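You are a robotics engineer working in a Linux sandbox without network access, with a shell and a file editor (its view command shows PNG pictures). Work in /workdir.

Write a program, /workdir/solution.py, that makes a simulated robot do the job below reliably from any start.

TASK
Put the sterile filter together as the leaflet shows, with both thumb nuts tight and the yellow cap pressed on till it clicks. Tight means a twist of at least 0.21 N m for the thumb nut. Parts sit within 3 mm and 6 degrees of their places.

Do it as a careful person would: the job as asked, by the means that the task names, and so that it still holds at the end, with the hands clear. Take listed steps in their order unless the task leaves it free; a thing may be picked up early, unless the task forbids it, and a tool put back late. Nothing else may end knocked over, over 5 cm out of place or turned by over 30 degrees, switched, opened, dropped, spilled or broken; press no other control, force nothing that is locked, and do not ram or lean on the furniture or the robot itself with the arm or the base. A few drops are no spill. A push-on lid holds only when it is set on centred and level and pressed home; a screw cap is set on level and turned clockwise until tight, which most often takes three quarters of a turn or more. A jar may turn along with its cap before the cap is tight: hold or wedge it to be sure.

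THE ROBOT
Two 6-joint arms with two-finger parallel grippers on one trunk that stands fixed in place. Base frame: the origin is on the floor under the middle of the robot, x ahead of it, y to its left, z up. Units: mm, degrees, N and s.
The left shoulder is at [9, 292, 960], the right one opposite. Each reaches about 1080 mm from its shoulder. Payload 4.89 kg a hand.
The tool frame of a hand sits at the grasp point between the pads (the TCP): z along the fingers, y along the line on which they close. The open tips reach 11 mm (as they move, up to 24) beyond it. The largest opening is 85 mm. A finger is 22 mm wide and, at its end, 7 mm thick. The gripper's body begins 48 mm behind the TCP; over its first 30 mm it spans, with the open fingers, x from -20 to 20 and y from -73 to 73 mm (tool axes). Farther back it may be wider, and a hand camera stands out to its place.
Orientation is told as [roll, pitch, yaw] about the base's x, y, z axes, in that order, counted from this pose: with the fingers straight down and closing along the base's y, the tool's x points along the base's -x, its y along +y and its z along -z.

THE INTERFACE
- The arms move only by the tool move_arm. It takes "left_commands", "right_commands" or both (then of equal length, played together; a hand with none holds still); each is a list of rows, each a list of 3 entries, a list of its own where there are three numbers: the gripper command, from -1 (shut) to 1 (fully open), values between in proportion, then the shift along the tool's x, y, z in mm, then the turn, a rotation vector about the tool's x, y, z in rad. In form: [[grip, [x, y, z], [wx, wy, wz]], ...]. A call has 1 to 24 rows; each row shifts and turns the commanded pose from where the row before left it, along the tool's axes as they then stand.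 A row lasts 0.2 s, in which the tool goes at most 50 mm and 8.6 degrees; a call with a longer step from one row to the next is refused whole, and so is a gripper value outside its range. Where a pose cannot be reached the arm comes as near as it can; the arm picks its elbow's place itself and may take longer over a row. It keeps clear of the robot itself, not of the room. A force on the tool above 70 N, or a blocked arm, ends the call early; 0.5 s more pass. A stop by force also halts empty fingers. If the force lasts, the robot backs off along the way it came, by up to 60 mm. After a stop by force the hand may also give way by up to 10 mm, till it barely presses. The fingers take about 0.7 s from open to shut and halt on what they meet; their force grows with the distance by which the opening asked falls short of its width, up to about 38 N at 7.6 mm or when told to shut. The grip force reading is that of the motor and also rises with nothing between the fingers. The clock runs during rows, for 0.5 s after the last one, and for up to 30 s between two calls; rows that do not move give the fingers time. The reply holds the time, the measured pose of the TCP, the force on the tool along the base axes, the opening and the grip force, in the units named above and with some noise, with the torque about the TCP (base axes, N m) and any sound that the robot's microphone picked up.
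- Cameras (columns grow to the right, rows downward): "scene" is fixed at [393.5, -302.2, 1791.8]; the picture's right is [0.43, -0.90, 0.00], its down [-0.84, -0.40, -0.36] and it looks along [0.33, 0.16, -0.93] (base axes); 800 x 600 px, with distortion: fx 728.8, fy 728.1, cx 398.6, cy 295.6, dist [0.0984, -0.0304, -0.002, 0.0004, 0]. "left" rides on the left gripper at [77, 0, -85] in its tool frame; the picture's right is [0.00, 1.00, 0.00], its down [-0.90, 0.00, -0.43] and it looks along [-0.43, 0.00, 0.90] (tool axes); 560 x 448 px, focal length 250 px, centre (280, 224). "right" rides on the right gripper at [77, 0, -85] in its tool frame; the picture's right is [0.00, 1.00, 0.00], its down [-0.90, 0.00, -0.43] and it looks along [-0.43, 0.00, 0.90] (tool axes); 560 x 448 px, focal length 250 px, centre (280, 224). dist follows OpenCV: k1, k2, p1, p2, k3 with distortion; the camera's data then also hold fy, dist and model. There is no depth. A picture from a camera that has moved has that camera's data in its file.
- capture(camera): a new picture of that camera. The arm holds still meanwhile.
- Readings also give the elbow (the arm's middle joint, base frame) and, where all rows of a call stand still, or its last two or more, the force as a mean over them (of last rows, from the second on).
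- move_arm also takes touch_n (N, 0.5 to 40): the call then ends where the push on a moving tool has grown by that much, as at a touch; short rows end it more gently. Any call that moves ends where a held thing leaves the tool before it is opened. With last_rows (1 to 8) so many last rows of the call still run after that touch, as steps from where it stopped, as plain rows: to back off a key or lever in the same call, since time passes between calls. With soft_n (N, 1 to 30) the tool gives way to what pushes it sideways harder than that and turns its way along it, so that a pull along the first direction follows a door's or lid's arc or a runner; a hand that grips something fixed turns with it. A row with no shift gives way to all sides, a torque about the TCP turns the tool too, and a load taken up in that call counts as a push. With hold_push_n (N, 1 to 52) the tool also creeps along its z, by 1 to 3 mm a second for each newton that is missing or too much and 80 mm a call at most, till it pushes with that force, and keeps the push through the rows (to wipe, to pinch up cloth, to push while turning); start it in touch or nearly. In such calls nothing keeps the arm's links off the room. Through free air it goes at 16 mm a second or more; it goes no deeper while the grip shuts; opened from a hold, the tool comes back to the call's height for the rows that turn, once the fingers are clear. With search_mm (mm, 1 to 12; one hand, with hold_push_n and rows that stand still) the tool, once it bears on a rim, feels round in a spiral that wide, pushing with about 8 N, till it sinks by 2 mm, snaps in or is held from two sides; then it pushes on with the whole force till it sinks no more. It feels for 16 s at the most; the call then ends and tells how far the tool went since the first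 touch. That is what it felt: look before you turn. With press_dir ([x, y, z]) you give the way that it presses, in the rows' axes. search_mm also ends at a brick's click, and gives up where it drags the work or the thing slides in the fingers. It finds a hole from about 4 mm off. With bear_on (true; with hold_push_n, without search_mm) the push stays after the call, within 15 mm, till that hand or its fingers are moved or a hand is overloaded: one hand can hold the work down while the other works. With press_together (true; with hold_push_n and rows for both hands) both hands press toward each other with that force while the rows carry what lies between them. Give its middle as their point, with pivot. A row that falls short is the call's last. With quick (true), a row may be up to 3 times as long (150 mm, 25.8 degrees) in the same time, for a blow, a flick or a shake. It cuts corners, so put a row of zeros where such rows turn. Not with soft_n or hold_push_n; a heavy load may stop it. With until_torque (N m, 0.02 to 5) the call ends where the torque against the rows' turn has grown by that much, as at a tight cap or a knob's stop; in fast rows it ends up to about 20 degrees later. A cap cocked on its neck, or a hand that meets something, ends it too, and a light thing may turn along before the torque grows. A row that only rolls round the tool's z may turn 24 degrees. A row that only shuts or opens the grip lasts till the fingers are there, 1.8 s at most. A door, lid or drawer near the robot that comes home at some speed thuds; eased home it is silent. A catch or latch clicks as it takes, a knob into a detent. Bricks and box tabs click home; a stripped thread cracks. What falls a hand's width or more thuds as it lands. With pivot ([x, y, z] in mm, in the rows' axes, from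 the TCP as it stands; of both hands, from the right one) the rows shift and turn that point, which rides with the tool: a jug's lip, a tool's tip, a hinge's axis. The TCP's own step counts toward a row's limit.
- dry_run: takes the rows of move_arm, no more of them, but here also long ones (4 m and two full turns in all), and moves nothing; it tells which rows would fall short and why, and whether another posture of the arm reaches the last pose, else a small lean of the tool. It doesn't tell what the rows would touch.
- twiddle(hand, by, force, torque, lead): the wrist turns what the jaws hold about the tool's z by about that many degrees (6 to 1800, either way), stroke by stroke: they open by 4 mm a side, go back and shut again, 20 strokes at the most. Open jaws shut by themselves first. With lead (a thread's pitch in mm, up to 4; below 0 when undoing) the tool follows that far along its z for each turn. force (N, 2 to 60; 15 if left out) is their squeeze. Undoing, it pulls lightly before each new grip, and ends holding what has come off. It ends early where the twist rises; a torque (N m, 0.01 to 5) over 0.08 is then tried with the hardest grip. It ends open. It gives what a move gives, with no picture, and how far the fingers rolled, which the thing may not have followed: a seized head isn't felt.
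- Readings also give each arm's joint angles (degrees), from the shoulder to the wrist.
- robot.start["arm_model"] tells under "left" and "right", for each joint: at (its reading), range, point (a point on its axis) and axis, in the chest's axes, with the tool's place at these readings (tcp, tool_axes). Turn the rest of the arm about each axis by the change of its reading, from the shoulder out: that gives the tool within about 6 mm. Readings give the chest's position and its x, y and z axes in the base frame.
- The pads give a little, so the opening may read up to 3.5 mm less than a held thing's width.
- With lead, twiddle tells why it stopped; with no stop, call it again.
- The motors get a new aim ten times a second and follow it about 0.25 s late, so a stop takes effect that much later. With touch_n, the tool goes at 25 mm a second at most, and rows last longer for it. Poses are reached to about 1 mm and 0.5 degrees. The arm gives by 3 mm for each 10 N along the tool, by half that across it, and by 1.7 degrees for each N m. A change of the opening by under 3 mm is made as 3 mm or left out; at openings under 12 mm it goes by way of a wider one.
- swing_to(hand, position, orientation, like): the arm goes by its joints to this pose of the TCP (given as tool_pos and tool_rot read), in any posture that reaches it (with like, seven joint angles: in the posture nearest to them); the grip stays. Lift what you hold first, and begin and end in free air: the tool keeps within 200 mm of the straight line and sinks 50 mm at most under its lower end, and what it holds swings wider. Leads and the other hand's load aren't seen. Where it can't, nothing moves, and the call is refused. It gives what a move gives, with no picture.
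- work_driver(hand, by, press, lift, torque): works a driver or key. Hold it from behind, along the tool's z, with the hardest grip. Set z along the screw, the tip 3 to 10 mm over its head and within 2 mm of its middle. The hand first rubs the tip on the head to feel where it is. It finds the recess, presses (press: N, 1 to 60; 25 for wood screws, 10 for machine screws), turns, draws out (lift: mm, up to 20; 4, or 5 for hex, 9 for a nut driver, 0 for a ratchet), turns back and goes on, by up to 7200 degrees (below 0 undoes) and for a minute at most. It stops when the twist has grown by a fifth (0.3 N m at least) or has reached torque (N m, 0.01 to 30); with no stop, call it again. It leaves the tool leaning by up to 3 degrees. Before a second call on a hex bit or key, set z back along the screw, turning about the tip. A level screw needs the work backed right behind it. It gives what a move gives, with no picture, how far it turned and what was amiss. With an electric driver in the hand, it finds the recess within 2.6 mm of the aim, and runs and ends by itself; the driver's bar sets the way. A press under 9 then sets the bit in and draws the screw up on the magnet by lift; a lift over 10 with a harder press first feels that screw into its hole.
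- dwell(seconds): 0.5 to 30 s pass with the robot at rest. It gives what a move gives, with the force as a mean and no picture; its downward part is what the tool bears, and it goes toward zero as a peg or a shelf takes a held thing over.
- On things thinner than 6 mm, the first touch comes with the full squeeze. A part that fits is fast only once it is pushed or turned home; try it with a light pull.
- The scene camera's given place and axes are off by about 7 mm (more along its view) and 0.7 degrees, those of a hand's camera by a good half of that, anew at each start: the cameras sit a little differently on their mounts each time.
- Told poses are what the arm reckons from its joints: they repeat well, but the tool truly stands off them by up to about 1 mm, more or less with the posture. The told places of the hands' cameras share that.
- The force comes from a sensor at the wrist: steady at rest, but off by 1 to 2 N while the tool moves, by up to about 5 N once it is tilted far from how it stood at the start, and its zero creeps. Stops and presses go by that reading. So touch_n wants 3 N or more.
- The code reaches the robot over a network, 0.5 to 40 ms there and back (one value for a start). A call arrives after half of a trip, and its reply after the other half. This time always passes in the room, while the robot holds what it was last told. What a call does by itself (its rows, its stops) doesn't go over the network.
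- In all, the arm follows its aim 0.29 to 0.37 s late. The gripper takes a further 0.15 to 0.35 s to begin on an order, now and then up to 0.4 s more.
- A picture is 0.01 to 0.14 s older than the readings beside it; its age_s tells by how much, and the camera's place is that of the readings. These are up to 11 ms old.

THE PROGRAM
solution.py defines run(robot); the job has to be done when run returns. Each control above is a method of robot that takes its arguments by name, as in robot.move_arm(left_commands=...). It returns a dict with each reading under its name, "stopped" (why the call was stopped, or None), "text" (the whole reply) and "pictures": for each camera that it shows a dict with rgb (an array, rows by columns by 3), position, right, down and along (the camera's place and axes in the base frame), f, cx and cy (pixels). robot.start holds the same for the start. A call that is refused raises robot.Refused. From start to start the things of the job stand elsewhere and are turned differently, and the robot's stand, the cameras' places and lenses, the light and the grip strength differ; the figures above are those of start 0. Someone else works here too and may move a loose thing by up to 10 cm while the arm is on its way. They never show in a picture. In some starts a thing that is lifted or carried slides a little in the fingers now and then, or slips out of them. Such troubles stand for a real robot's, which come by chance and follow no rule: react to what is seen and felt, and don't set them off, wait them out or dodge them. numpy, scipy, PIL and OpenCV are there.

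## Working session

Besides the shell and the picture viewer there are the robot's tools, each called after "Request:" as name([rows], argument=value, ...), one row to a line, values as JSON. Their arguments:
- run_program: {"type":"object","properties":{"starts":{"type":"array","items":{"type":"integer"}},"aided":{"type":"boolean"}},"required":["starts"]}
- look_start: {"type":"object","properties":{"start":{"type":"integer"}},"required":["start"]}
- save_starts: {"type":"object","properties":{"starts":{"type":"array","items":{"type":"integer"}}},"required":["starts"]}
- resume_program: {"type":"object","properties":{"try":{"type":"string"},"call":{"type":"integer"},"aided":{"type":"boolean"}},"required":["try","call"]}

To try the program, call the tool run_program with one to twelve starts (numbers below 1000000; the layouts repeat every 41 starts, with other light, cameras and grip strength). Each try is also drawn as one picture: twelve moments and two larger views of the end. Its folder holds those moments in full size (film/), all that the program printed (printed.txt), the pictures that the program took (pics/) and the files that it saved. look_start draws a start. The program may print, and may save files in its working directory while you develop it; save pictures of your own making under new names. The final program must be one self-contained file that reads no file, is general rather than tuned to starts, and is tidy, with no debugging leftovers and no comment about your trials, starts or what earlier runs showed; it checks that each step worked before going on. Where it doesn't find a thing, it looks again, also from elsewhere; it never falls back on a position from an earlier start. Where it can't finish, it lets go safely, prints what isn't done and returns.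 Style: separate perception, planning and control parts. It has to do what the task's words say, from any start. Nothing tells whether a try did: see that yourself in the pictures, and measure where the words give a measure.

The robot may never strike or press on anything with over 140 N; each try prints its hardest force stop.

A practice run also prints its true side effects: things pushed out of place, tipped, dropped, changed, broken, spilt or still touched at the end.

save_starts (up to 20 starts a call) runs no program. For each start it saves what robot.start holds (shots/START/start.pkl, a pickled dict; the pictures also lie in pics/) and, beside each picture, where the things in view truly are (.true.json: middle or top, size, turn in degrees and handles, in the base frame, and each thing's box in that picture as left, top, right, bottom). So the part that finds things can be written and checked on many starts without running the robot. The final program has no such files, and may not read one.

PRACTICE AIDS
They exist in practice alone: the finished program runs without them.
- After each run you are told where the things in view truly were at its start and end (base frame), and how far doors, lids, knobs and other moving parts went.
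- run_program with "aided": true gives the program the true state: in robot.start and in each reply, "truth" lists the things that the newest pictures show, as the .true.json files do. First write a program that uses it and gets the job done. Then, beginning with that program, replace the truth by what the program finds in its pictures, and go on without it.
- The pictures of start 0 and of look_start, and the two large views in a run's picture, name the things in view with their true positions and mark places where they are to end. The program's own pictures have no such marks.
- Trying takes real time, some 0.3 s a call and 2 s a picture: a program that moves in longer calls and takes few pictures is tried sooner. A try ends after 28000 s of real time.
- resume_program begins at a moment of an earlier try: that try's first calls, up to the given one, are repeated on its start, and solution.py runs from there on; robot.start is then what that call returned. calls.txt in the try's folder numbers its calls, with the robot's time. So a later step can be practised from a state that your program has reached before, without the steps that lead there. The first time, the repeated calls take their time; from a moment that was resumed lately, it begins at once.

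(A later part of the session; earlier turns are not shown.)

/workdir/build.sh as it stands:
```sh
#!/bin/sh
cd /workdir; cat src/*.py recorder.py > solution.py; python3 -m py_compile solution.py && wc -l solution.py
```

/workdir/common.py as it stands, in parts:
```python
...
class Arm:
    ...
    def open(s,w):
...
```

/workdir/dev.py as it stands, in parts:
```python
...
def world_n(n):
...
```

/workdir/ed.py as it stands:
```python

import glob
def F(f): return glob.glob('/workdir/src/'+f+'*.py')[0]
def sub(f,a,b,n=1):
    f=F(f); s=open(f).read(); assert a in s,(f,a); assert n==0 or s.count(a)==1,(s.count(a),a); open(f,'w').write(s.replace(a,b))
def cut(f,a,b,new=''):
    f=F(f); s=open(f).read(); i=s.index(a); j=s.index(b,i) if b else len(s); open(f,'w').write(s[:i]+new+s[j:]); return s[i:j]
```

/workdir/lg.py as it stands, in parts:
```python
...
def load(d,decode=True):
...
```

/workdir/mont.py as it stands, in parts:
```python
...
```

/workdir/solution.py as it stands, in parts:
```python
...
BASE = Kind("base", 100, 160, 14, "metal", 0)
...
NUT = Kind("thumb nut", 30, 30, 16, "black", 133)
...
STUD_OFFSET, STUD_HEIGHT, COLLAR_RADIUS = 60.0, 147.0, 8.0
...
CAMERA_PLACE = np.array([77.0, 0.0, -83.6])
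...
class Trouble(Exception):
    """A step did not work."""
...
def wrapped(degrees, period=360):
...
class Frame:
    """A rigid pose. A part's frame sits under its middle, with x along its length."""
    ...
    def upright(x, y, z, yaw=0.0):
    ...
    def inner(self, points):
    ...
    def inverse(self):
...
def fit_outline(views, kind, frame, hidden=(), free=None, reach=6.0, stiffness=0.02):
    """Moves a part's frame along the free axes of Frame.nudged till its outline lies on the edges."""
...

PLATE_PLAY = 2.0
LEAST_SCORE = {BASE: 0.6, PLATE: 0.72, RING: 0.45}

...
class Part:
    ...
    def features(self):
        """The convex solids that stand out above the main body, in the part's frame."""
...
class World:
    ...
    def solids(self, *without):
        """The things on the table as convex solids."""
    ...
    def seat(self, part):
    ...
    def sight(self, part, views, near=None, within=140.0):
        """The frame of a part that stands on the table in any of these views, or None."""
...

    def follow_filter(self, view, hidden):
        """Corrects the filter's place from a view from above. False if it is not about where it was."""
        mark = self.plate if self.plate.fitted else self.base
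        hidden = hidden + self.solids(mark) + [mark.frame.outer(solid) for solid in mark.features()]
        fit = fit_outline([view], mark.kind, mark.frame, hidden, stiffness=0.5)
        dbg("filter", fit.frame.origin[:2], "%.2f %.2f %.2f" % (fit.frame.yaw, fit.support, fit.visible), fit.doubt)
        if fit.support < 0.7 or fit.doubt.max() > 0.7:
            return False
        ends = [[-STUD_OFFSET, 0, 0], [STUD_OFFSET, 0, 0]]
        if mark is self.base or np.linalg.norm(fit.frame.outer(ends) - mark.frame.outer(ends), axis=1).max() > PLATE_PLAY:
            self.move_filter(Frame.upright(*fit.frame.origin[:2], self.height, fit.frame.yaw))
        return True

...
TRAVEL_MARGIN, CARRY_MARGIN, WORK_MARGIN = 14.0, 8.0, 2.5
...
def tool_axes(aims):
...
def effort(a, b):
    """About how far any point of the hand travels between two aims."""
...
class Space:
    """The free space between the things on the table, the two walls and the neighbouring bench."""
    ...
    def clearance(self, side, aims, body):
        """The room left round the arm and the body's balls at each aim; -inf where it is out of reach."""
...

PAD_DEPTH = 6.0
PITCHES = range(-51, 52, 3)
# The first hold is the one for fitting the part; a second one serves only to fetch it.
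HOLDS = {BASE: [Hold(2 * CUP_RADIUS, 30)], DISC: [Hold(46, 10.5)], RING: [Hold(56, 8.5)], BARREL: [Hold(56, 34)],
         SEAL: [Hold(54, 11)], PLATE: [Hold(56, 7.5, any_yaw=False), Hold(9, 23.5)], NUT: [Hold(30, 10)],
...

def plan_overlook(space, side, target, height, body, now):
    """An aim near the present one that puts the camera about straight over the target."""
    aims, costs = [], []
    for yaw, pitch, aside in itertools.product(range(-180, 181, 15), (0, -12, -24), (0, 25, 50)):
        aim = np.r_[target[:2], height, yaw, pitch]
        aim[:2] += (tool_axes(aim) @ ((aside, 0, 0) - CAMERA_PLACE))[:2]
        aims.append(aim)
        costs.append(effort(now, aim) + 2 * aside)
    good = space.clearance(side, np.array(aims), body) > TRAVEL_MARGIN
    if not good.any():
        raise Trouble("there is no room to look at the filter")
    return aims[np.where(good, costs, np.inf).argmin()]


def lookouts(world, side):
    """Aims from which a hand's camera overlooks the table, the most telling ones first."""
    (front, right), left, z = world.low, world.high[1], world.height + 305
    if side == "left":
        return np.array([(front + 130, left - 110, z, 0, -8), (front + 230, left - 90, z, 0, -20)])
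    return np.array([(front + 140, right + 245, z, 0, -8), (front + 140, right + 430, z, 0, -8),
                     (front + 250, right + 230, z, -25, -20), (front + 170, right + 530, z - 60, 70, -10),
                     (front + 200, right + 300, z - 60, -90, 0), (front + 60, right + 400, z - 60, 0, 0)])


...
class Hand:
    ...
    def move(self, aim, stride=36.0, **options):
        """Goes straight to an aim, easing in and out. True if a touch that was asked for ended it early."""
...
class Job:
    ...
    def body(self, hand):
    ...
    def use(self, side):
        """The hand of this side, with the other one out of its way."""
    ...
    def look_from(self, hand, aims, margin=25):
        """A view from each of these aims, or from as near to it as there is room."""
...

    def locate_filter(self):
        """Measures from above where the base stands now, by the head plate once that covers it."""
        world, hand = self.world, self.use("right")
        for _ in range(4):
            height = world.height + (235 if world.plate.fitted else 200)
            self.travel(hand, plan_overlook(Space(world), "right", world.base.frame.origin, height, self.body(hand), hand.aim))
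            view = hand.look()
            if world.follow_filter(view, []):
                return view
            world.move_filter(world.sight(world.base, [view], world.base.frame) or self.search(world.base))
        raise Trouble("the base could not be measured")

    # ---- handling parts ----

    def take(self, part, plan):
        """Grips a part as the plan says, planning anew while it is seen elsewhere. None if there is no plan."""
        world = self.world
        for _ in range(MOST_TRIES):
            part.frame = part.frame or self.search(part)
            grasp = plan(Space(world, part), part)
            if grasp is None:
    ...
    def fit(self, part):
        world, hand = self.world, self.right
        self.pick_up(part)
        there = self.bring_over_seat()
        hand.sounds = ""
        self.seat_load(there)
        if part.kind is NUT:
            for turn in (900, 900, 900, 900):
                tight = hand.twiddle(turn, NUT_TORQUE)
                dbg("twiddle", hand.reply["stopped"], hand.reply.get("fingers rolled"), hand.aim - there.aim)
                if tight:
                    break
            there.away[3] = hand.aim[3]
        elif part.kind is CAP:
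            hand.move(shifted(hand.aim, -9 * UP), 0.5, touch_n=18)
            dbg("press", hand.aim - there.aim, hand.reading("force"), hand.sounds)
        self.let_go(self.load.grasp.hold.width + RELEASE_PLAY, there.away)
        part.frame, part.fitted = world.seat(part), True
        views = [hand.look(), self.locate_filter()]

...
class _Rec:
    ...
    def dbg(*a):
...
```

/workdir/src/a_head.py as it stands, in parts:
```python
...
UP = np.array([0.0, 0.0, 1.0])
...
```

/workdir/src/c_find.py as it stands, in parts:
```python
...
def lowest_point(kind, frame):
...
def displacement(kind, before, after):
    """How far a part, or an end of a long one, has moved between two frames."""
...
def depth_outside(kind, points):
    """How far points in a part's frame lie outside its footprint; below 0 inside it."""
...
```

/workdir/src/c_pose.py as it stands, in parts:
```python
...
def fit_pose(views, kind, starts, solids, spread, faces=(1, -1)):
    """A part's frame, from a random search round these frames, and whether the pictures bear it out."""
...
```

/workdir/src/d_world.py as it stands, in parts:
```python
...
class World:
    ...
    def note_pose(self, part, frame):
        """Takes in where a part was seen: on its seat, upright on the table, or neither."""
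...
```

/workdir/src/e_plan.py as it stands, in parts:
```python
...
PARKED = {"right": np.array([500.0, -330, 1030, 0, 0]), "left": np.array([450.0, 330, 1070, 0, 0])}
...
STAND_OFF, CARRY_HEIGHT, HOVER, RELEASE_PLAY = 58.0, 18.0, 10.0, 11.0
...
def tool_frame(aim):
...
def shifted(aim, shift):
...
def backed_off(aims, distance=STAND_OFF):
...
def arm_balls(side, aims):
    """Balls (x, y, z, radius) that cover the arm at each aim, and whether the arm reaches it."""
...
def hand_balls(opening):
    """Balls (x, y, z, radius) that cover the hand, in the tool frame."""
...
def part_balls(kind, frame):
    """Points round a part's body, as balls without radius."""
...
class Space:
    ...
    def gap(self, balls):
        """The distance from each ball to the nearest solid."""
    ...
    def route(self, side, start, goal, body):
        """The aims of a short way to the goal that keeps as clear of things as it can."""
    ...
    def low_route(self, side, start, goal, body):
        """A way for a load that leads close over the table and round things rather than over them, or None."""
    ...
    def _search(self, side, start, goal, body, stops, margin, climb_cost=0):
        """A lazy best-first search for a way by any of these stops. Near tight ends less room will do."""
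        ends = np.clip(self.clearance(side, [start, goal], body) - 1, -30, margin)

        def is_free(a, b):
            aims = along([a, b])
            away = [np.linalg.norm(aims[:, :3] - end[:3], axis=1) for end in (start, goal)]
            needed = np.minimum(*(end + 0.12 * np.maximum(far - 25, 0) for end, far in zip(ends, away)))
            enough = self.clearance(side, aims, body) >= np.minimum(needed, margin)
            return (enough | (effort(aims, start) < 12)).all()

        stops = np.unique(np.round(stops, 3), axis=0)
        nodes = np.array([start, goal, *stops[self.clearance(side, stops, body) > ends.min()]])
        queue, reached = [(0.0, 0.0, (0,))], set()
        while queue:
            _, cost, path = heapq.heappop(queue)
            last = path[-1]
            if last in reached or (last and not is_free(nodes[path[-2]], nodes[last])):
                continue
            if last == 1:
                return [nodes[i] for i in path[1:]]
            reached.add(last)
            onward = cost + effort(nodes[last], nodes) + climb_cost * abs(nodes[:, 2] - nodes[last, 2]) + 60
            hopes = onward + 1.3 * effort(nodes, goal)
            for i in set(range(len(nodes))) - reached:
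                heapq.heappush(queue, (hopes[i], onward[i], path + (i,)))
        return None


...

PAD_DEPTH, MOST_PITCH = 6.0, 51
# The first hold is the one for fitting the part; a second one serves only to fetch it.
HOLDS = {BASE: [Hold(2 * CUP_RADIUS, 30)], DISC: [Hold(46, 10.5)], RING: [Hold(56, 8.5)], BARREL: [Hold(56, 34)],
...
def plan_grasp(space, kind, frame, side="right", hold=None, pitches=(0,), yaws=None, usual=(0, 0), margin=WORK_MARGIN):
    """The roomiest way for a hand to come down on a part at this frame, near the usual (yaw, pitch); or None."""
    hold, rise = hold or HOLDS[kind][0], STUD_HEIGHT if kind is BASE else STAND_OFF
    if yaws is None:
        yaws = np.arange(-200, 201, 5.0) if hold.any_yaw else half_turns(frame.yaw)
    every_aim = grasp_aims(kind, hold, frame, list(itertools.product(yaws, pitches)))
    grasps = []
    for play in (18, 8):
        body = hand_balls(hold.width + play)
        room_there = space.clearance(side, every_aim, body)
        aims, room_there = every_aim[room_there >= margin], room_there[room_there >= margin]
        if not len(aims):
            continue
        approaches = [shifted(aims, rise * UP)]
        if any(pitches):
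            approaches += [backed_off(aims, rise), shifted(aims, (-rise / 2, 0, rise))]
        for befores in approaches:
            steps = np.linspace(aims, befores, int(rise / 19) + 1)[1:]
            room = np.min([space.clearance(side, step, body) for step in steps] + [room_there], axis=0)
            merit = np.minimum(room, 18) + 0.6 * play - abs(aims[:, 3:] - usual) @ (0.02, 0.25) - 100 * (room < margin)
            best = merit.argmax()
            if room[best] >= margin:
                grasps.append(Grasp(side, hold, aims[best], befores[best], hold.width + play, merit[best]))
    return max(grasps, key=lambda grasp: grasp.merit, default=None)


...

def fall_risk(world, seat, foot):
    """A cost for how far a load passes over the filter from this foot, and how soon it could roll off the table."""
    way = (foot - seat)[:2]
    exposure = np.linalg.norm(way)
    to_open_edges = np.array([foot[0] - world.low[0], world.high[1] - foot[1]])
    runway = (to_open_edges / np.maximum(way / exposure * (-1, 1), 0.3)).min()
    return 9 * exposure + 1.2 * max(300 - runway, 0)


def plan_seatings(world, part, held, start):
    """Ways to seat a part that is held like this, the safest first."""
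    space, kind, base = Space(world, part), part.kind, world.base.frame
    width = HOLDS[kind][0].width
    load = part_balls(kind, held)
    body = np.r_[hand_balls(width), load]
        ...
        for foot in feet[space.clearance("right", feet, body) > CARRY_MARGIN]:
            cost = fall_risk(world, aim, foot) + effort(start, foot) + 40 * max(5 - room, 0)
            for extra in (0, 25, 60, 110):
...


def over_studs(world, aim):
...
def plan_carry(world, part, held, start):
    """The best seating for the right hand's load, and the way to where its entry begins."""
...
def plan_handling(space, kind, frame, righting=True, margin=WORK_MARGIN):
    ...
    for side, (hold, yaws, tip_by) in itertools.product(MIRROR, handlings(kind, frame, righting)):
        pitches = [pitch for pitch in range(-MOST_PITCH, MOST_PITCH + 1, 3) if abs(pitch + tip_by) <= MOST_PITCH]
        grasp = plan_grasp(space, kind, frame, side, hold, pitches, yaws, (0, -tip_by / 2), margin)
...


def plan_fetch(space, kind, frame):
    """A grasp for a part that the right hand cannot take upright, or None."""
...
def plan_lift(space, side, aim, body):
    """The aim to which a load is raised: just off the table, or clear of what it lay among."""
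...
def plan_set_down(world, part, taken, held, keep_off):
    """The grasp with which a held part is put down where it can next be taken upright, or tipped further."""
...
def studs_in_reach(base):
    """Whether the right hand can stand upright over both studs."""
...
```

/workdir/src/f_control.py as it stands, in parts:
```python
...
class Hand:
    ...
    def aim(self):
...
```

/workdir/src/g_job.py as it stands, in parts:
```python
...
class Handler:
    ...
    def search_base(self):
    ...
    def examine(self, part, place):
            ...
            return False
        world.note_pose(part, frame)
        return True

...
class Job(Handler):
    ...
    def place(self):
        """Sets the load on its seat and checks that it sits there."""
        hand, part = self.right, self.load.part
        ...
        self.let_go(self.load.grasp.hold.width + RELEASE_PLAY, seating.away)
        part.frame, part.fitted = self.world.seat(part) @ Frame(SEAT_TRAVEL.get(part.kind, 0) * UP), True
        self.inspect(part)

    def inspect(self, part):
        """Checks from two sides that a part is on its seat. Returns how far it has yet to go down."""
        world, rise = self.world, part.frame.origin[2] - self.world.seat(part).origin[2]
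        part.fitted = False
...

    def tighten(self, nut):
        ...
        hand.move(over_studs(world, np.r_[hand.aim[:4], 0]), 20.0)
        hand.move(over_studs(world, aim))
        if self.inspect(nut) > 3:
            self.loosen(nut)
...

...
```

View /workdir/tmp/m.png

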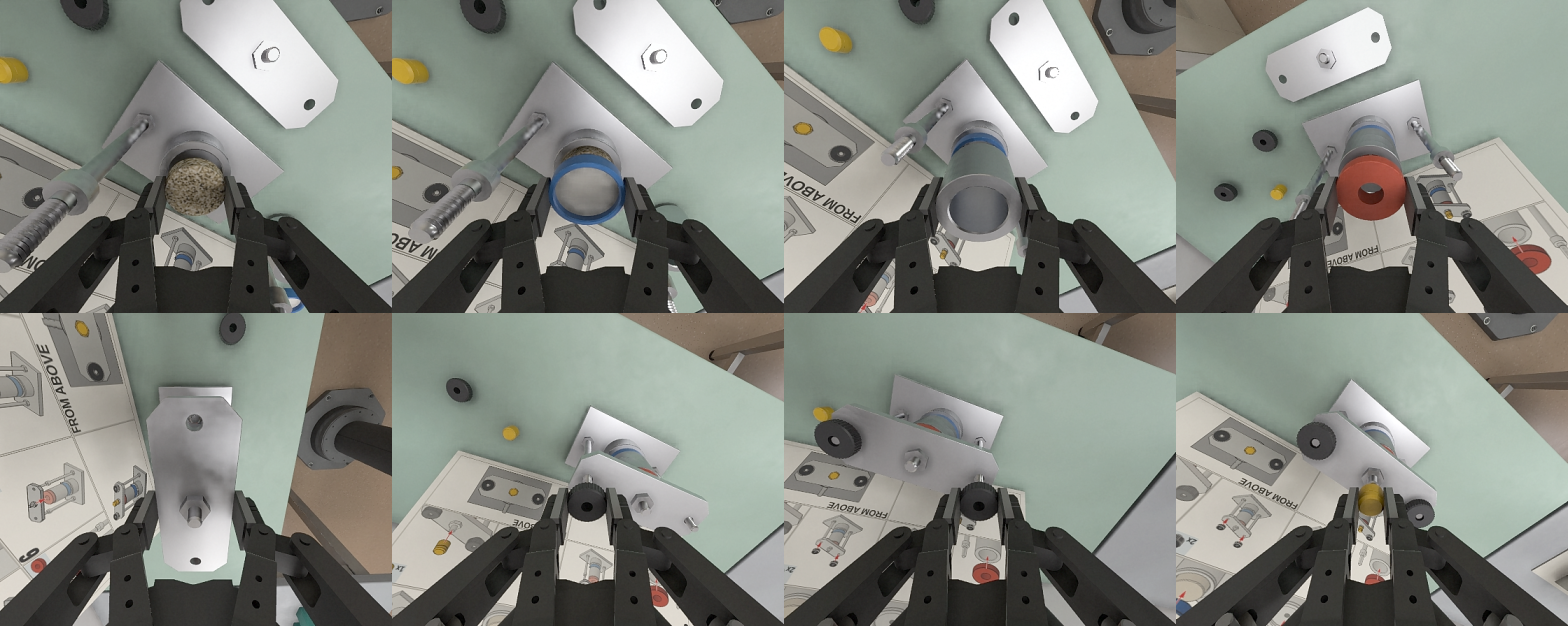

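```bash
cd /workdir; python3 - <<'E'
from ed import *
cut('d_','    def follow_filter(',None,'''    def measure_filter(self, views, hidden=()):
        base = self.base
        hidden = [*hidden, *self.solids(base), *map(base.frame.outer, base.features())]
        return fit_outline(views, BASE, base.frame, hidden, stiffness=0.5)

    def filter_has_moved(self, view, load_corners):
        fit = self.measure_filter([view], [load_corners])
        dbg("moved?", "%.1f %.2f %.2f" % (displacement(BASE, self.base.frame, fit.frame), fit.support, fit.visible))
        return fit.visible > 0.2 and (fit.support < 0.6 or displacement(BASE, self.base.frame, fit.frame) > 3)

    def follow_filter(self, views):
        """Corrects the filter's place. False if it is not about where it was."""
        fit = self.measure_filter(views)
        dbg("filter", fit.frame.origin[:2], "%.2f %.2f %.2f" % (fit.frame.yaw, fit.support, fit.visible), fit.doubt)
        there = fit.support > 0.7 and fit.doubt.max() < 0.7
        if there:
            self.move_filter(fit.frame)
        return there

    def move_filter(self, frame):
        before = self.base.frame
        self.base.frame = Frame.upright(*frame.origin, before.yaw + wrapped(frame.yaw - before.yaw, 180))
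        for part in self.parts:
            if part.fitted:
                part.frame = self.base.frame @ before.inverse() @ part.frame
''')
sub('d_','PLATE_PLAY = 2.0\n','')
cut('e_','def plan_overlook(','def lookouts','''def plan_overlooks(world, target, body, now):
    """Two aims that show a point of the filter from different sides, and as much as can be of the base."""
    choices = np.array(list(itertools.product(range(-180, 181, 15), (0, -12, -24), (0, 25, 50, 77))))
    aims = np.c_[np.tile(np.r_[target[:2], world.height + STUD_HEIGHT + 55], (len(choices), 1)), choices[:, :2]]
    to_eye = tool_axes(aims) @ CAMERA_PLACE
    aims[:, :2] += (tool_axes(aims)[:, :, 0] * choices[:, 2:] - to_eye)[:, :2]
    eyes = aims[:, :3] + to_eye
    covered = np.maximum(65 - abs(world.base.frame.inner(eyes)[:, 1]), 0) if world.plate.fitted else choices[:, 2] / 4
    alone = np.where(Space(world).clearance("right", aims, body) > TRAVEL_MARGIN, 4 * covered, np.inf)
    apart = np.linalg.norm((eyes[:, None] - eyes)[..., :2], axis=2)
    costs = (alone + effort(now, aims))[:, None] + alone + effort(aims[:, None], aims) + 6 * np.maximum(75 - apart, 0)
    if np.isinf(costs.min()):
        raise Trouble("there is no room to look at the filter")
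    return aims[list(np.unravel_index(costs.argmin(), costs.shape))]


''')
cut('g_','    def locate_filter(','    # ---- handling','''    def locate_filter(self, part=None):
        """Measures where the filter stands now, in two views that also show this part of it. Returns the views."""
        world, hand = self.world, self.use("right")
        for _ in range(4):
            aims = plan_overlooks(world, (part or world.base).frame.origin, self.body(hand), hand.aim)
            views = list(self.look_from(hand, aims, TRAVEL_MARGIN))
            if world.follow_filter(views):
                return views
            world.move_filter(world.sight(world.base, views, world.base.frame) or self.search_base())
        raise Trouble("the base could not be measured")

''')
cut('g_','        world, rise = self.world, part.frame','        world.note_pose(part, frame)\n        if not','''        world, views = self.world, self.locate_filter(part)
        frame, borne_out = fit_pose(views, part.kind, [part.frame] * 8, world.solids(part), 3.0, faces=(1,))
''')
sub('g_','''UP), True
        self.inspect(part)
''','''UP), True
''')
sub('g_','Sets the load on its seat and checks that it sits there.','Sets the load on its seat.')
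sub('g_','''        if part.kind is NUT:
            self.tighten''','''        self.inspect(part)
        if part.kind is NUT:
            self.tighten''')
sub('g_','''        hand.move(over_studs(world, aim))
        if self.inspect''','''        if self.inspect''')
E
./build.sh; python3 -m pyflakes solution.py | grep -v dbg; cat tmp/t12.py | head -30
```

```text
1904 solution.py
exec(open('/workdir/dev.py').read())
import time
W=pickle.load(open('/workdir/tmp/worlds.pkl','rb'))
for n in list(W)[:int(sys.argv[1])]:
    w=world_n(n); out=[]
    if not studs_in_reach(w.base.frame): continue
    for p in w.parts:
        t=time.time(); yaw=0; sp=Space(w,p); g=plan_grasp(sp,'right',HOLDS[p.kind][0],p.frame,usual_yaw=yaw); tag=''
        if g is None:
            g=plan_fetch(sp,p.kind,p.frame) or plan_fetch(sp,p.kind,p.frame,-1); f=tool_frame(g.aim).inverse()@p.frame; body=np.r_[hand_balls(g.hold.width),part_balls(p.kind,f)]
            p.frame,th=plan_set_down(w,p,g); r=sp.low_route(g.side,shifted(g.aim,18*UP),shifted(th.aim,18*UP),body); tag='F%s '%(r and '%d/%d'%(len(r),max(a[2] for a in r)-th.aim[2]))
            g=plan_grasp(sp,'right',HOLDS[p.kind][0],p.frame,usual_yaw=yaw)
        f=tool_frame(g.aim).inverse()@p.frame; body=np.r_[hand_balls(g.hold.width),part_balls(p.kind,f)]; p.frame=None
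        th,a=plan_carry(w,p,f,shifted(g.aim,18*UP)); e=th.entry[1:]; hover=e[-1]
        out.append(tag+('%d/%d r%d x%d'%(len(a),max(q[2] for q in a)-g.aim[2],np.linalg.norm((e[0]-hover)[:2]),e[0][2]-hover[2]) if a else 'HIGH')+' %.0fs'%(time.time()-t))
        p.frame,p.fitted=w.seat(p),True
    print(n,' | '.join(out))
python3.13: No module named pyflakes
```

```bash
cd /workdir; wc -l src/*; cat > tmp/t12.py <<'E'
exec(open('/workdir/dev.py').read())
import time
from multiprocessing import Pool
W=pickle.load(open('/workdir/tmp/worlds.pkl','rb'))
def one(n):
    w=world_n(n); out=[]
    if not studs_in_reach(w.base.frame): return
    for p in w.parts:
        t=time.time(); sp=Space(w,p); g=plan_grasp(sp,p.kind,p.frame); tag=''
        if g is None:
            g=plan_fetch(sp,p.kind,p.frame)
            if g is None: out.append('NOFETCH'); p.frame,p.fitted=w.seat(p),True; continue
            f=tool_frame(g.aim).inverse()@p.frame; th=plan_set_down(w,p,g,f,0); q=tool_frame(th.aim)@f; p.frame=Frame.upright(*q.origin[:2],w.height,q.yaw); tag='F '
            g=plan_grasp(sp,p.kind,p.frame)
        f=tool_frame(g.aim).inverse()@p.frame; body=np.r_[hand_balls(g.hold.width),part_balls(p.kind,f)]; p.frame=None
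        th,a=plan_carry(w,p,f,plan_lift(sp,'right',g.aim,body)); e=th.entry[1:]; hover=e[-1]; d=(e[0]-hover)[:2]
        p.frame,p.fitted=w.seat(p),True; o=plan_overlooks(w,p.frame.origin,hand_balls(60),th.away)
        out.append(tag+'%d/%d r%d@%d x%d'%(len(a),max(q[2] for q in a)-g.aim[2],np.linalg.norm(d),np.degrees(np.arctan2(d[1],d[0])),e[0][2]-hover[2])+' %.0fs'%(time.time()-t))
    return str(n)+' '+' | '.join(out)
for r in Pool(4).imap(one,list(W)[:int(sys.argv[1])]):
    if r: print(r)
E
nproc; export OMP_NUM_THREADS=1; python3 tmp/t12.py 30
cat > tmp/t20.py <<'E'
exec(open('/workdir/dev.py').read())
import time
from multiprocessing import Pool
W=[n for n in list(pickle.load(open('/workdir/tmp/worlds.pkl','rb')))[:30] if studs_in_reach(world_n(n).base.frame)]
def one(seed):
    rng=np.random.default_rng(seed); w=world_n(W[rng.integers(len(W))]); k=[0,1,2,3,5,6,7,7][rng.integers(8)]
    for p in w.parts[:k]: p.frame,p.fitted=w.seat(p),True
    p=w.parts[k]; sp=Space(w,p); lean=[90,90,180][rng.integers(3)] if k>1 else 90; onbase=k>4 and rng.random()<.3
    while True:
        A=Rotation.from_euler('ZY',[rng.uniform(0,360),lean],degrees=True).as_matrix(); c=w.base.frame.origin+np.r_[rng.normal(0,130,2),0]; f=Frame(c,A); f.origin[2]+=w.height+14.01*onbase-lowest_point(p.kind,f); B=part_balls(p.kind,f)
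        if sp.gap(B).min()>0 and (B[:,:2]>w.low).all() and (B[:,:2]<w.high).all() and (depth_outside(BASE,w.base.frame.inner(c))<0)==onbase and w.leaflet.inner(c)[0]<20: break
    p.frame=f; out='%s %d %s gap%.0f'%(p.kind.name[-4:],lean,'base' if onbase else c[:2].round(),sp.gap(B).min()); t=time.time()
    for i in range(5):
        g=plan_fetch(sp,p.kind,p.frame)
        if g is None: return out+' NOGRASP'
        f=tool_frame(g.aim).inverse()@p.frame; body=np.r_[hand_balls(g.hold.width),part_balls(p.kind,f)]
        try:
            Space(w).route(g.side,PARKED[g.side],g.before,hand_balls(g.opening))
            th=plan_set_down(w,p,g,f,0); trip=g.side,plan_lift(sp,g.side,g.aim,body),shifted(th.aim,18*UP),body; r=sp.low_route(*trip); hi=r is None; r=r or sp.route(*trip)
        except Trouble as e: return out+' FAIL '+str(e)
        p.frame=tool_frame(th.aim)@f; out+=' | %s w%d y%d p%d t%d d%d%s'%(g.side[0],g.hold.width,g.aim[3],g.aim[4],g.tip_by,np.linalg.norm((th.aim-g.aim)[:2]),' HIGH'*hi)
        if p.frame.axes[2,2]>.9: break
    return out+' %.0fs'%(time.time()-t)
for r in Pool(4).imap(one,range(int(sys.argv[1]),int(sys.argv[2]))): print(r)
E
python3 tmp/t20.py 0 36
```

```text
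  142 src/a_head.py
  149 src/b_view.py
  237 src/c_find.py
  116 src/c_pose.py
  173 src/d_world.py
  493 src/e_plan.py
  120 src/f_control.py
  436 src/g_job.py
 1866 total
2
1 1/18 r86@40 x0 0s | F 1/18 r102@54 x0 2s | F 1/18 r121@70 x0 3s | 1/18 r89@-140 x0 1s | 3/38 r105@-170 x0 1s | F 3/18 r74@99 x0 3s | F 2/37 r78@-140 x0 2s | 2/18 r95@-155 x0 1s
10 F 1/18 r143@-137 x0 2s | 2/18 r118@88 x110 2s | 1/18 r122@102 x110 2s | 1/18 r118@-92 x60 2s | 1/18 r106@163 x0 0s | F 3/18 r78@117 x0 3s | F 1/18 r71@-91 x0 3s | F 1/18 r130@-61 x0 2s
13 2/18 r118@131 x0 1s | F 3/18 r126@131 x0 3s | 1/18 r126@131 x0 1s | F 2/38 r118@-93 x60 4s | 1/18 r105@-168 x0 0s | 4/67 r78@57 x0 3s | 1/18 r75@-108 x0 1s | 1/18 r125@-63 x0 1s
15 F 2/37 r98@149 x0 4s | 1/18 r125@134 x0 1s | F 1/18 r125@134 x0 2s | 2/18 r122@135 x0 1s | 1/18 r106@-165 x0 0s | 3/18 r79@120 x0 1s | 1/18 r74@-105 x0 1s | F 1/18 r125@-120 x0 4s
3 2/37 r86@168 x0 1s | 1/18 r102@153 x0 1s | F 2/18 r90@-177 x0 4s | 3/18 r89@-162 x0 1s | 1/18 r105@-162 x0 0s | F 2/18 r75@-72 x0 2s | F 2/18 r78@138 x0 4s | 1/18 r113@-42 x0 1s
6 1/18 r86@167 x0 1s | 2/18 r94@167 x0 1s | F 2/18 r90@-178 x0 2s | 1/18 r90@167 x0 1s | F 1/18 r106@-163 x0 3s | 3/18 r75@106 x0 1s | 1/18 r74@-103 x0 1s | 1/18 r126@-57 x0 1s
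41 2/18 r86@160 x0 1s | 3/18 r102@-155 x0 1s | F 3/18 r102@-155 x0 9s | F 1/18 r102@-155 x0 2s | 1/18 r105@160 x0 0s | 3/67 r75@70 x0 2s | 1/18 r75@-110 x0 1s | F 1/18 r114@-50 x0 2s
43 1/18 r85@165 x0 1s | 1/18 r102@149 x0 1s | 2/18 r90@180 x0 1s | 2/38 r89@-165 x0 1s | F 3/38 r106@-165 x0 4s | 3/37 r79@120 x0 2s | 2/18 r74@-105 x0 1s | 1/18 r125@-120 x0 1s
48 2/37 r85@166 x0 1s | F 3/38 r93@166 x0 4s | F 2/38 r93@166 x0 1s | 3/38 r90@-179 x0 1s | 1/18 r113@150 x0 0s | 3/18 r75@106 x0 1s | F 1/18 r75@-73 x0 2s | 1/18 r95@-179 x0 1s
55 F 2/37 r118@135 x0 3s | 1/18 r125@134 x0 1s | 1/18 r122@135 x0 1s | 1/18 r118@-90 x60 1s | 1/18 r106@-165 x0 0s | 2/18 r79@120 x0 1s | F 2/18 r71@-90 x0 1s | 1/18 r131@-74 x0 1s
58 F 3/37 r85@-164 x0 5s | 3/18 r102@-149 x0 1s | 3/18 r102@-149 x0 1s | 1/18 r102@-149 x0 1s | 1/18 r106@166 x0 0s | 1/18 r79@121 x0 1s | 1/18 r71@-88 x0 1s | F 1/18 r131@-74 x0 2s
60 2/37 r98@-142 x0 1s | 2/18 r102@157 x0 1s | 2/18 r102@157 x0 1s | 1/18 r121@-127 x0 1s | 1/18 r106@-157 x0 0s | 4/37 r78@37 x0 3s | F 1/18 r75@-97 x0 2s | 1/18 r114@-127 x0 1s
61 2/37 r85@-163 x0 1s | 1/18 r125@136 x0 1s | 1/18 r125@136 x0 1s | F 2/38 r121@-133 x0 2s | 1/18 r106@-163 x0 0s | F 3/18 r79@122 x0 2s | 2/18 r74@-103 x0 1s | 1/18 r125@-118 x0 1s
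64 3/37 r97@36 x0 1s | F 3/38 r101@-143 x0 4s | 2/18 r101@-143 x0 1s | 2/18 r89@-158 x0 1s | 1/18 r105@172 x0 0s | 1/18 r74@112 x0 1s | F 1/18 r74@-68 x0 2s | 1/18 r126@-113 x0 1s
67 1/18 r118@126 x0 0s | F 1/18 r126@126 x0 3s | F 2/18 r121@126 x0 2s | F 1/18 r122@-113 x60 2s | 1/18 r106@-173 x0 0s | 4/37 r78@126 x0 1s | 1/18 r75@-113 x0 0s | 1/18 r113@-53 x0 1s
69 2/37 r85@172 x0 1s | 1/18 r93@172 x0 1s | 1/18 r89@-173 x0 1s | 2/38 r89@-158 x0 1s | 1/18 r106@-158 x0 0s | F 2/18 r78@126 x0 2s | 1/18 r75@-98 x0 0s | F 1/18 r113@-128 x0 3s
 nut 90 base gap0 NOGRASP
 nut 180 base gap0 | r w30 y35 p-48 t90 d127 | r w30 y80 p-45 t90 d13 4s
rrel 90 [ 678. -166.] gap0 | r w56 y-81 p-45 t90 d48 1s
disc 90 [ 782. -424.] gap66 | r w46 y33 p42 t-90 d27 0s
cap 180 [ 785. -390.] gap47 | r w20 y0 p-45 t90 d55 | r w20 y-45 p39 t-89 d19 1s
cap 90 [772. -54.] gap50 | r w20 y-32 p-45 t90 d29 0s
 nut 90 [ 707. -228.] gap96 | r w30 y-45 p-45 t90 d21 0s
 nut 180 [ 808. -251.] gap31 | r w30 y5 p-45 t90 d3 | r w30 y-40 p42 t-90 d7 2s
rrel 90 [ 720. -482.] gap1 | r w56 y-65 p-45 t89 d95 0s
cap 180 [665. -15.] gap92 | r w20 y0 p-45 t90 d32 | r w20 y0 p-45 t89 d12 2s
cap 90 [ 712. -267.] gap35 | r w20 y-15 p0 t0 d16 | r w20 y-60 p-45 t90 d21 1s
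ring 90 [ 665. -404.] gap21 | r w56 y17 p-45 t89 d31 0s
rrel 180 [ 793. -287.] gap0 | r w56 y-25 p-45 t90 d196 | r w56 y-70 p-45 t90 d25 3s
cap 180 [ 914. -242.] gap2 NOGRASP
cap 90 [732. -45.] gap60 | r w20 y-50 p0 t0 d12 | l w20 y39 p42 t-90 d10 1s
 nut 180 [781.  76.] gap149 FAIL the right hand finds no free way
 nut 180 base gap0 | r w30 y-55 p-45 t90 d70 | r w30 y80 p45 t-90 d16 2s
cap 90 [ 653. -210.] gap57 | r w20 y40 p-45 t90 d15 0s
seal 90 [714.  66.] gap165 FAIL there is no free place for the seal
seal 90 [ 792. -123.] gap12 | r w54 y-81 p-45 t90 d23 0s
rrel 90 [ 739. -313.] gap7 | r w56 y25 p0 t0 d131 | r w56 y-64 p-42 t90 d13 3s
cap 90 [ 787. -162.] gap6 | r w18 y-57 p48 t0 d38 | r w20 y-57 p45 t-90 d23 1s
rrel 90 [729.  27.] gap87 | l w56 y31 p39 t-89 d9 0s
 nut 90 base gap0 | r w16 y21 p-27 t0 d85 | r w30 y-68 p-45 t89 d6 2s
rrel 180 [ 798. -320.] gap13 | r w56 y35 p-39 t90 d164 | r w56 y-10 p-45 t90 d25 3s
ring 90 [ 786. -477.] gap18 | r w14 y-89 p-18 t0 d130 | r w56 y0 p-45 t90 d11 2s
seal 90 [ 804. -397.] gap12 | r w54 y86 p-12 t0 d75 FAIL there is no free place for the seal
 nut 90 base gap0 | r w16 y-14 p-30 t0 d67 | r w30 y-14 p-45 t90 d10 2s
cap 90 [912. -30.] gap12 | l w18 y-78 p-24 t0 d55 | r w20 y-33 p-45 t90 d63 HIGH 3s
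disc 90 [ 932. -281.] gap1 | r w14 y46 p0 t0 d139 | r w46 y1 p-45 t90 d76 3s
ring 90 [874. -38.] gap33 | r w56 y39 p-3 t0 d24 FAIL there is no free place for the membrane ring
cap 90 [890. -30.] gap25 | r w20 y18 p-6 t0 d33 HIGH | r w20 y-26 p-45 t90 d13 6s
ring 90 [902. -24.] gap17 | r w14 y24 p-6 t0 d17 | r w56 y-20 p-45 t90 d47 2s
seal 90 [ 907. -346.] gap14 | r w54 y5 p0 t0 d114 | r w54 y5 p-45 t90 d22 3s
disc 90 [ 922. -186.] gap4 | r w46 y-31 p-18 t0 d193 | r w46 y-31 p45 t-90 d22 5s
rrel 180 [954.  17.] gap22 | r w56 y-20 p-45 t90 d125 | l w56 y-64 p-39 t90 d46 7s
```

```bash
cd /workdir; export OMP_NUM_THREADS=1; python3 - <<'E'
from ed import *
cut('e_','def fall_risk(','def plan_seatings','''def fall_risk(world, way):
    """A cost for how far a load passes over the filter, and for how soon it could roll from there off the table."""
    base, exposure = world.base.frame, np.linalg.norm(way)
    lengthwise, sideways, _ = way @ base.axes
    falls = base.axes[:, 1] * np.sign(sideways) if abs(sideways) > 0.3 * exposure else base.axes[:, 0] * np.sign(lengthwise)
    to_open_edges = np.array([base.origin[0] - world.low[0], world.high[1] - base.origin[1]])
    runway = (to_open_edges / np.maximum(falls[:2] * (-1, 1), 0.1)).min()
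    return 9 * exposure + max(400 - runway, 0)


''')
sub('e_','fall_risk(world, aim, foot)','fall_risk(world, (foot - aim)[:3] * (1, 1, 0))')
sub('e_','PAD_DEPTH, MOST_PITCH = 6.0, 51\n','PAD_DEPTH = 6.0\nPITCHES = np.arange(-51, 52, 3)\nSTEEPEST_SET_DOWN = -45.5   # beyond this pitch the camera meets the table\n')
sub('e_','pitches = [pitch for pitch in range(-MOST_PITCH, MOST_PITCH + 1, 3) if abs(pitch + tip_by) <= MOST_PITCH]','pitches = [pitch for pitch in PITCHES if STEEPEST_SET_DOWN < pitch + tip_by <= PITCHES[-1] or not tip_by]')
E
sed -i 's/Pool(4)/Pool(2)/' tmp/t12.py tmp/t20.py; python3 tmp/t12.py 8;  python3 tmp/t20.py 0 150 > tmp/o.txt; grep -n "FAIL\|NOGR" tmp/o.txt; grep -c HIGH tmp/o.txt
```

```text
1 1/18 r86@40 x0 0s | F 1/18 r102@54 x0 1s | F 1/18 r121@70 x0 2s | 1/18 r90@-170 x0 1s | 3/38 r105@-170 x0 0s | F 2/37 r75@130 x0 1s | F 1/18 r90@-155 x0 2s | 2/18 r95@-155 x0 0s
10 F 1/18 r143@-137 x0 2s | 2/18 r118@88 x110 1s | 1/18 r122@102 x110 1s | 1/18 r118@-92 x60 1s | 1/18 r106@163 x0 0s | F 3/18 r75@102 x0 2s | F 1/18 r71@-91 x0 2s | F 1/18 r130@-61 x0 1s
13 2/18 r118@131 x0 0s | F 3/18 r126@131 x0 2s | 1/18 r126@131 x0 1s | F 2/38 r118@-93 x60 2s | 1/18 r105@-168 x0 0s | 3/18 r74@102 x0 1s | 1/18 r75@-108 x0 1s | 1/18 r125@-63 x0 1s
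15 F 2/37 r98@149 x0 2s | 1/18 r125@134 x0 0s | F 1/18 r125@134 x0 1s | 2/18 r114@149 x0 1s | 1/18 r106@-165 x0 0s | 3/18 r75@105 x0 1s | 1/18 r74@-105 x0 1s | F 1/18 r95@180 x0 2s
3 2/37 r86@168 x0 0s | 1/18 r102@153 x0 0s | F 2/18 r90@-177 x0 2s | 3/18 r89@-162 x0 1s | 1/18 r105@-162 x0 0s | F 2/18 r75@-72 x0 1s | F 2/18 r74@107 x0 2s | 1/18 r113@-42 x0 0s
6 1/18 r86@167 x0 0s | 2/18 r94@167 x0 1s | F 2/18 r90@-178 x0 1s | 1/18 r90@167 x0 1s | F 1/18 r106@-163 x0 2s | 3/18 r75@106 x0 1s | 1/18 r74@-103 x0 1s | 1/18 r126@-57 x0 0s
41 2/18 r86@160 x0 0s | 3/18 r102@-155 x0 1s | F 3/18 r102@-155 x0 4s | F 1/18 r102@-155 x0 1s | 1/18 r105@160 x0 0s | 3/18 r75@100 x0 1s | 1/18 r75@-110 x0 0s | F 1/18 r114@-50 x0 2s
43 1/18 r85@165 x0 0s | 1/18 r102@149 x0 0s | 2/18 r90@180 x0 0s | 2/38 r89@-165 x0 0s | F 3/38 r106@-165 x0 2s | 5/37 r75@105 x0 1s | 2/18 r74@-105 x0 0s | 1/18 r95@180 x0 0s
1: nut 90 base gap0 NOGRASP
14:cap 180 [ 914. -242.] gap2 NOGRASP
16: nut 180 [781.  76.] gap149 FAIL the right hand finds no free way
38: nut 90 base gap0 NOGRASP
44: nut 90 base gap0 NOGRASP
47:cap 90 base gap0 NOGRASP
53: nut 90 [909. -35.] gap1 NOGRASP
61:rrel 90 [715. -99.] gap17 FAIL the right hand finds no free way
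65:cap 180 base gap0 FAIL the right hand finds no free way
67:cap 90 base gap0 NOGRASP
73:cap 90 base gap0 NOGRASP
80:cap 180 [ 930. -249.] gap1 NOGRASP
88: nut 90 base gap0 NOGRASP
96: nut 90 base gap0 NOGRASP
99:cap 180 base gap0 NOGRASP
101:cap 90 base gap0 NOGRASP
107:cap 90 base gap0 NOGRASP
109:cap 180 base gap0 NOGRASP
119:cap 90 base gap0 NOGRASP
124: nut 90 base gap0 NOGRASP
145:cap 90 base gap0 NOGRASP
7
```

```bash
cd /workdir; export OMP_NUM_THREADS=1; cat > tmp/t21.py <<'E'
exec(open('/workdir/tmp/t20.py').read().split('for r in Pool')[0])
rt=Space.route
def route(s,side,a,b,body):
    try: return rt(s,side,a,b,body)
    except Trouble: print(a,b,s.clearance(side,[a,b],body)); raise
Space.route=route
for i in (15,60,64): print(one(i))
E
python3 tmp/t21.py
```

```text
[768.25  76.23 784.54   0.   -45.  ] [772.29  47.71 785.15 -45.    45.  ] [109.77   -inf]
 nut 180 [781.  76.] gap149 FAIL the right hand finds no free way
[671.19 -99.69 795.52   0.36 -45.  ] [699.76 -56.75 801.52  60.    45.  ] [21.12  -inf]
rrel 90 [715. -99.] gap17 FAIL the right hand finds no free way
[ 904.06 -236.98  799.78  100.    -39.  ] [ 742.73 -202.15  783.98  100.     51.  ] [ 4.73 27.61]
cap 180 base gap0 FAIL the right hand finds no free way
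```

```bash
cd /workdir; export OMP_NUM_THREADS=1; python3 - <<'E'
from ed import *
sub('e_','''    grasps = []
    for play in (18, 8):''','''    every_aim = every_aim[arm_balls(side, shifted(every_aim, CARRY_HEIGHT * UP))[1]]
    grasps = []
    for play in (18, 8) if len(every_aim) else ():''')
sub('e_','stops = np.unique(np.round(stops, 3), axis=0)','stops = np.unique(np.round([*stops, backed_off(start), backed_off(goal)], 3), axis=0)')
E
python3 tmp/t21.py; ./build.sh
```

```text
 nut 180 [781.  76.] gap149 | r w30 y0 p-45 t90 d54 | l w30 y-90 p-42 t90 d14 1s
rrel 90 [715. -99.] gap17 | r w56 y0 p-45 t90 d51 0s
cap 180 base gap0 | r w20 y100 p-39 t90 d165 HIGH | r w20 y-80 p45 t-90 d13 2s
1908 solution.py
```

Request:
run_program(starts=[1,10,8,9], aided=true)

```text
start 1: the program ran to its end; ended at 953 s after 341 calls; force stops 0; side effects: none; picture: runs/020_start1/film.png
truly, at the start (base frame, mm): filter base middle [881.0, -307.0, 813.0], turned -65.0 degrees; porous support disc middle [788.0, 117.0, 747.0], turned 58.0 degrees; membrane ring middle [928.0, -16.0, 747.0], turned -179.0 degrees; filter barrel middle [909.0, 136.0, 767.0], turned -34.0 degrees; stepped seal middle [750.0, -347.0, 747.0], turned -96.0 degrees; head plate middle [784.0, -114.0, 754.0], turned 88.0 degrees; thumb nut middle [910.0, -472.0, 748.0], turned 140.0 degrees; thumb nut middle [785.0, -443.0, 748.0], turned -44.0 degrees; inlet cap middle [750.0, -233.0, 749.0], turned -5.0 degrees; door middle [150.0, -622.0, 999.0], turned to 0.0 degrees (shut 0.0, open 100.0); track shoe middle [595.0, 351.0, 768.0], turned -95.0 degrees
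truly, at the end (base frame, mm): filter base middle [881.0, -307.0, 813.0], turned -65.0 degrees; membrane ring middle [880.0, -308.0, 795.0], turned 167.0 degrees; filter barrel middle [880.0, -308.0, 824.0], turned 77.0 degrees; stepped seal middle [880.0, -308.0, 855.0], turned -102.0 degrees; head plate middle [880.0, -308.0, 877.0], turned 115.0 degrees; thumb nut middle [905.0, -362.0, 881.0], turned -178.0 degrees; thumb nut middle [854.0, -253.0, 881.0], turned -56.0 degrees; inlet cap middle [880.0, -308.0, 888.0], turned 60.0 degrees; track shoe middle [595.0, 351.0, 768.0], turned -95.0 degrees; track shoe middle [594.0, 429.0, 768.0], turned -86.0 degrees
truly, parts that move: door turns from 0 (shut) to 100 (open) degrees: 0 at the start, 0 to 0 on the way, 0 at the end
#340 The filter is assembled.

start 10: the program ran to its end; ended at 929 s after 333 calls; force stops 0; side effects: none; picture: runs/020_start10/film.png
truly, at the start (base frame, mm): filter base middle [858.0, -171.0, 813.0], turned -92.0 degrees; porous support disc middle [1032.0, 51.0, 747.0], turned -134.0 degrees; membrane ring middle [745.0, -11.0, 747.0], turned -59.0 degrees; filter barrel middle [760.0, 85.0, 767.0], turned -14.0 degrees; stepped seal middle [854.0, -350.0, 747.0], turned -89.0 degrees; head plate middle [745.0, -162.0, 754.0], turned -85.0 degrees; thumb nut middle [802.0, -434.0, 748.0], turned -60.0 degrees; thumb nut middle [731.0, -446.0, 748.0], turned 84.0 degrees; inlet cap middle [886.0, -498.0, 749.0], turned -80.0 degrees; track shoe middle [546.0, 351.0, 768.0], turned -95.0 degrees
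truly, at the end (base frame, mm): filter base middle [858.0, -171.0, 813.0], turned -92.0 degrees; porous support disc middle [858.0, -171.0, 787.0], turned -95.0 degrees; membrane ring middle [858.0, -170.0, 795.0], turned -57.0 degrees; filter barrel middle [857.0, -171.0, 824.0], turned 64.0 degrees; stepped seal middle [857.0, -171.0, 855.0], turned -86.0 degrees; head plate middle [857.0, -171.0, 877.0], turned -91.0 degrees; thumb nut middle [858.0, -111.0, 881.0], turned -110.0 degrees; thumb nut middle [855.0, -231.0, 881.0], turned 83.0 degrees; inlet cap middle [857.0, -171.0, 888.0], turned -41.0 degrees
#332 The filter is assembled.

start 8: the program ran to its end; ended at 962 s after 338 calls; force stops 0; side effects: none; picture: runs/020_start8/film.png
truly, at the start (base frame, mm): filter base middle [843.0, -165.0, 813.0], turned -93.0 degrees; porous support disc middle [798.0, 75.0, 747.0], turned 134.0 degrees; membrane ring middle [951.0, 110.0, 747.0], turned 42.0 degrees; filter barrel middle [781.0, 158.0, 767.0], turned -89.0 degrees; stepped seal middle [788.0, -368.0, 747.0], turned -130.0 degrees; head plate middle [714.0, -95.0, 754.0], turned -108.0 degrees; thumb nut middle [790.0, -294.0, 748.0], turned 125.0 degrees; thumb nut middle [729.0, -279.0, 748.0], turned -156.0 degrees; inlet cap middle [922.0, -416.0, 749.0], turned -49.0 degrees; door middle [100.0, -622.0, 999.0], turned to 0.0 degrees (shut 0.0, open 100.0); track shoe middle [546.0, 351.0, 768.0], turned -95.0 degrees
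truly, at the end (base frame, mm): filter base middle [843.0, -165.0, 813.0], turned -93.0 degrees; membrane ring middle [842.0, -164.0, 795.0], turned 124.0 degrees; filter barrel middle [842.0, -165.0, 824.0], turned -41.0 degrees; stepped seal middle [842.0, -165.0, 855.0], turned -62.0 degrees; head plate middle [842.0, -164.0, 877.0], turned -92.0 degrees; thumb nut middle [839.0, -225.0, 881.0], turned 101.0 degrees; thumb nut middle [844.0, -105.0, 881.0], turned 139.0 degrees; inlet cap middle [842.0, -164.0, 888.0], turned -31.0 degrees; track shoe middle [546.0, 351.0, 768.0], turned -95.0 degrees; retaining cap middle [440.0, 345.0, 747.0], turned 90.0 degrees; star nut middle [460.0, 415.0, 748.0], turned 90.0 degrees; track shoe middle [545.0, 429.0, 768.0], turned -86.0 degrees; pump drive middle [515.0, 560.0, 811.0], turned -90.0 degrees
truly, parts that move: door turns from 0 (shut) to 100 (open) degrees: 0 at the start, 0 to 0 on the way, 0 at the end
#337 The filter is assembled.

start 9: the program ran to its end; ended at 967 s after 355 calls; force stops 0; side effects: none; picture: runs/020_start9/film.png
truly, at the start (base frame, mm): filter base middle [895.0, -311.0, 813.0], turned 91.0 degrees; porous support disc middle [937.0, -106.0, 747.0], turned 93.0 degrees; membrane ring middle [806.0, 24.0, 747.0], turned -57.0 degrees; filter barrel middle [776.0, -117.0, 767.0], turned 127.0 degrees; stepped seal middle [938.0, -488.0, 747.0], turned -6.0 degrees; head plate middle [773.0, -296.0, 754.0], turned 91.0 degrees; thumb nut middle [1007.0, -533.0, 748.0], turned 165.0 degrees; thumb nut middle [792.0, -537.0, 748.0], turned -116.0 degrees; inlet cap middle [812.0, -461.0, 749.0], turned -165.0 degrees; track shoe middle [596.0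, 251.0, 768.0], turned -95.0 degrees; retaining cap middle [490.0, 245.0, 747.0], turned 90.0 degrees; track shoe middle [594.0, 329.0, 768.0], turned -86.0 degrees; star nut middle [510.0, 315.0, 748.0], turned 90.0 degrees; star nut middle [438.0, 315.0, 748.0], turned 90.0 degrees; door middle [150.0, -722.0, 999.0], turned to 0.0 degrees (shut 0.0, open 100.0)
truly, at the end (base frame, mm): filter base middle [895.0, -311.0, 813.0], turned 91.0 degrees; porous support disc middle [897.0, -311.0, 787.0], turned 134.0 degrees; membrane ring middle [897.0, -310.0, 795.0], turned -15.0 degrees; filter barrel middle [896.0, -311.0, 824.0], turned 88.0 degrees; stepped seal middle [897.0, -311.0, 855.0], turned -15.0 degrees; head plate middle [897.0, -311.0, 877.0], turned 91.0 degrees; thumb nut middle [895.0, -251.0, 881.0], turned 107.0 degrees; thumb nut middle [897.0, -371.0, 881.0], turned -61.0 degrees; inlet cap middle [897.0, -311.0, 888.0], turned -124.0 degrees; track shoe middle [596.0, 251.0, 768.0], turned -95.0 degrees
truly, parts that move: door turns from 0 (shut) to 100 (open) degrees: 0 at the start, 0 to 0 on the way, 0 at the end
#246 Trying again: the thumb nut has slid in the fingers
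#354 The filter is assembled.
```

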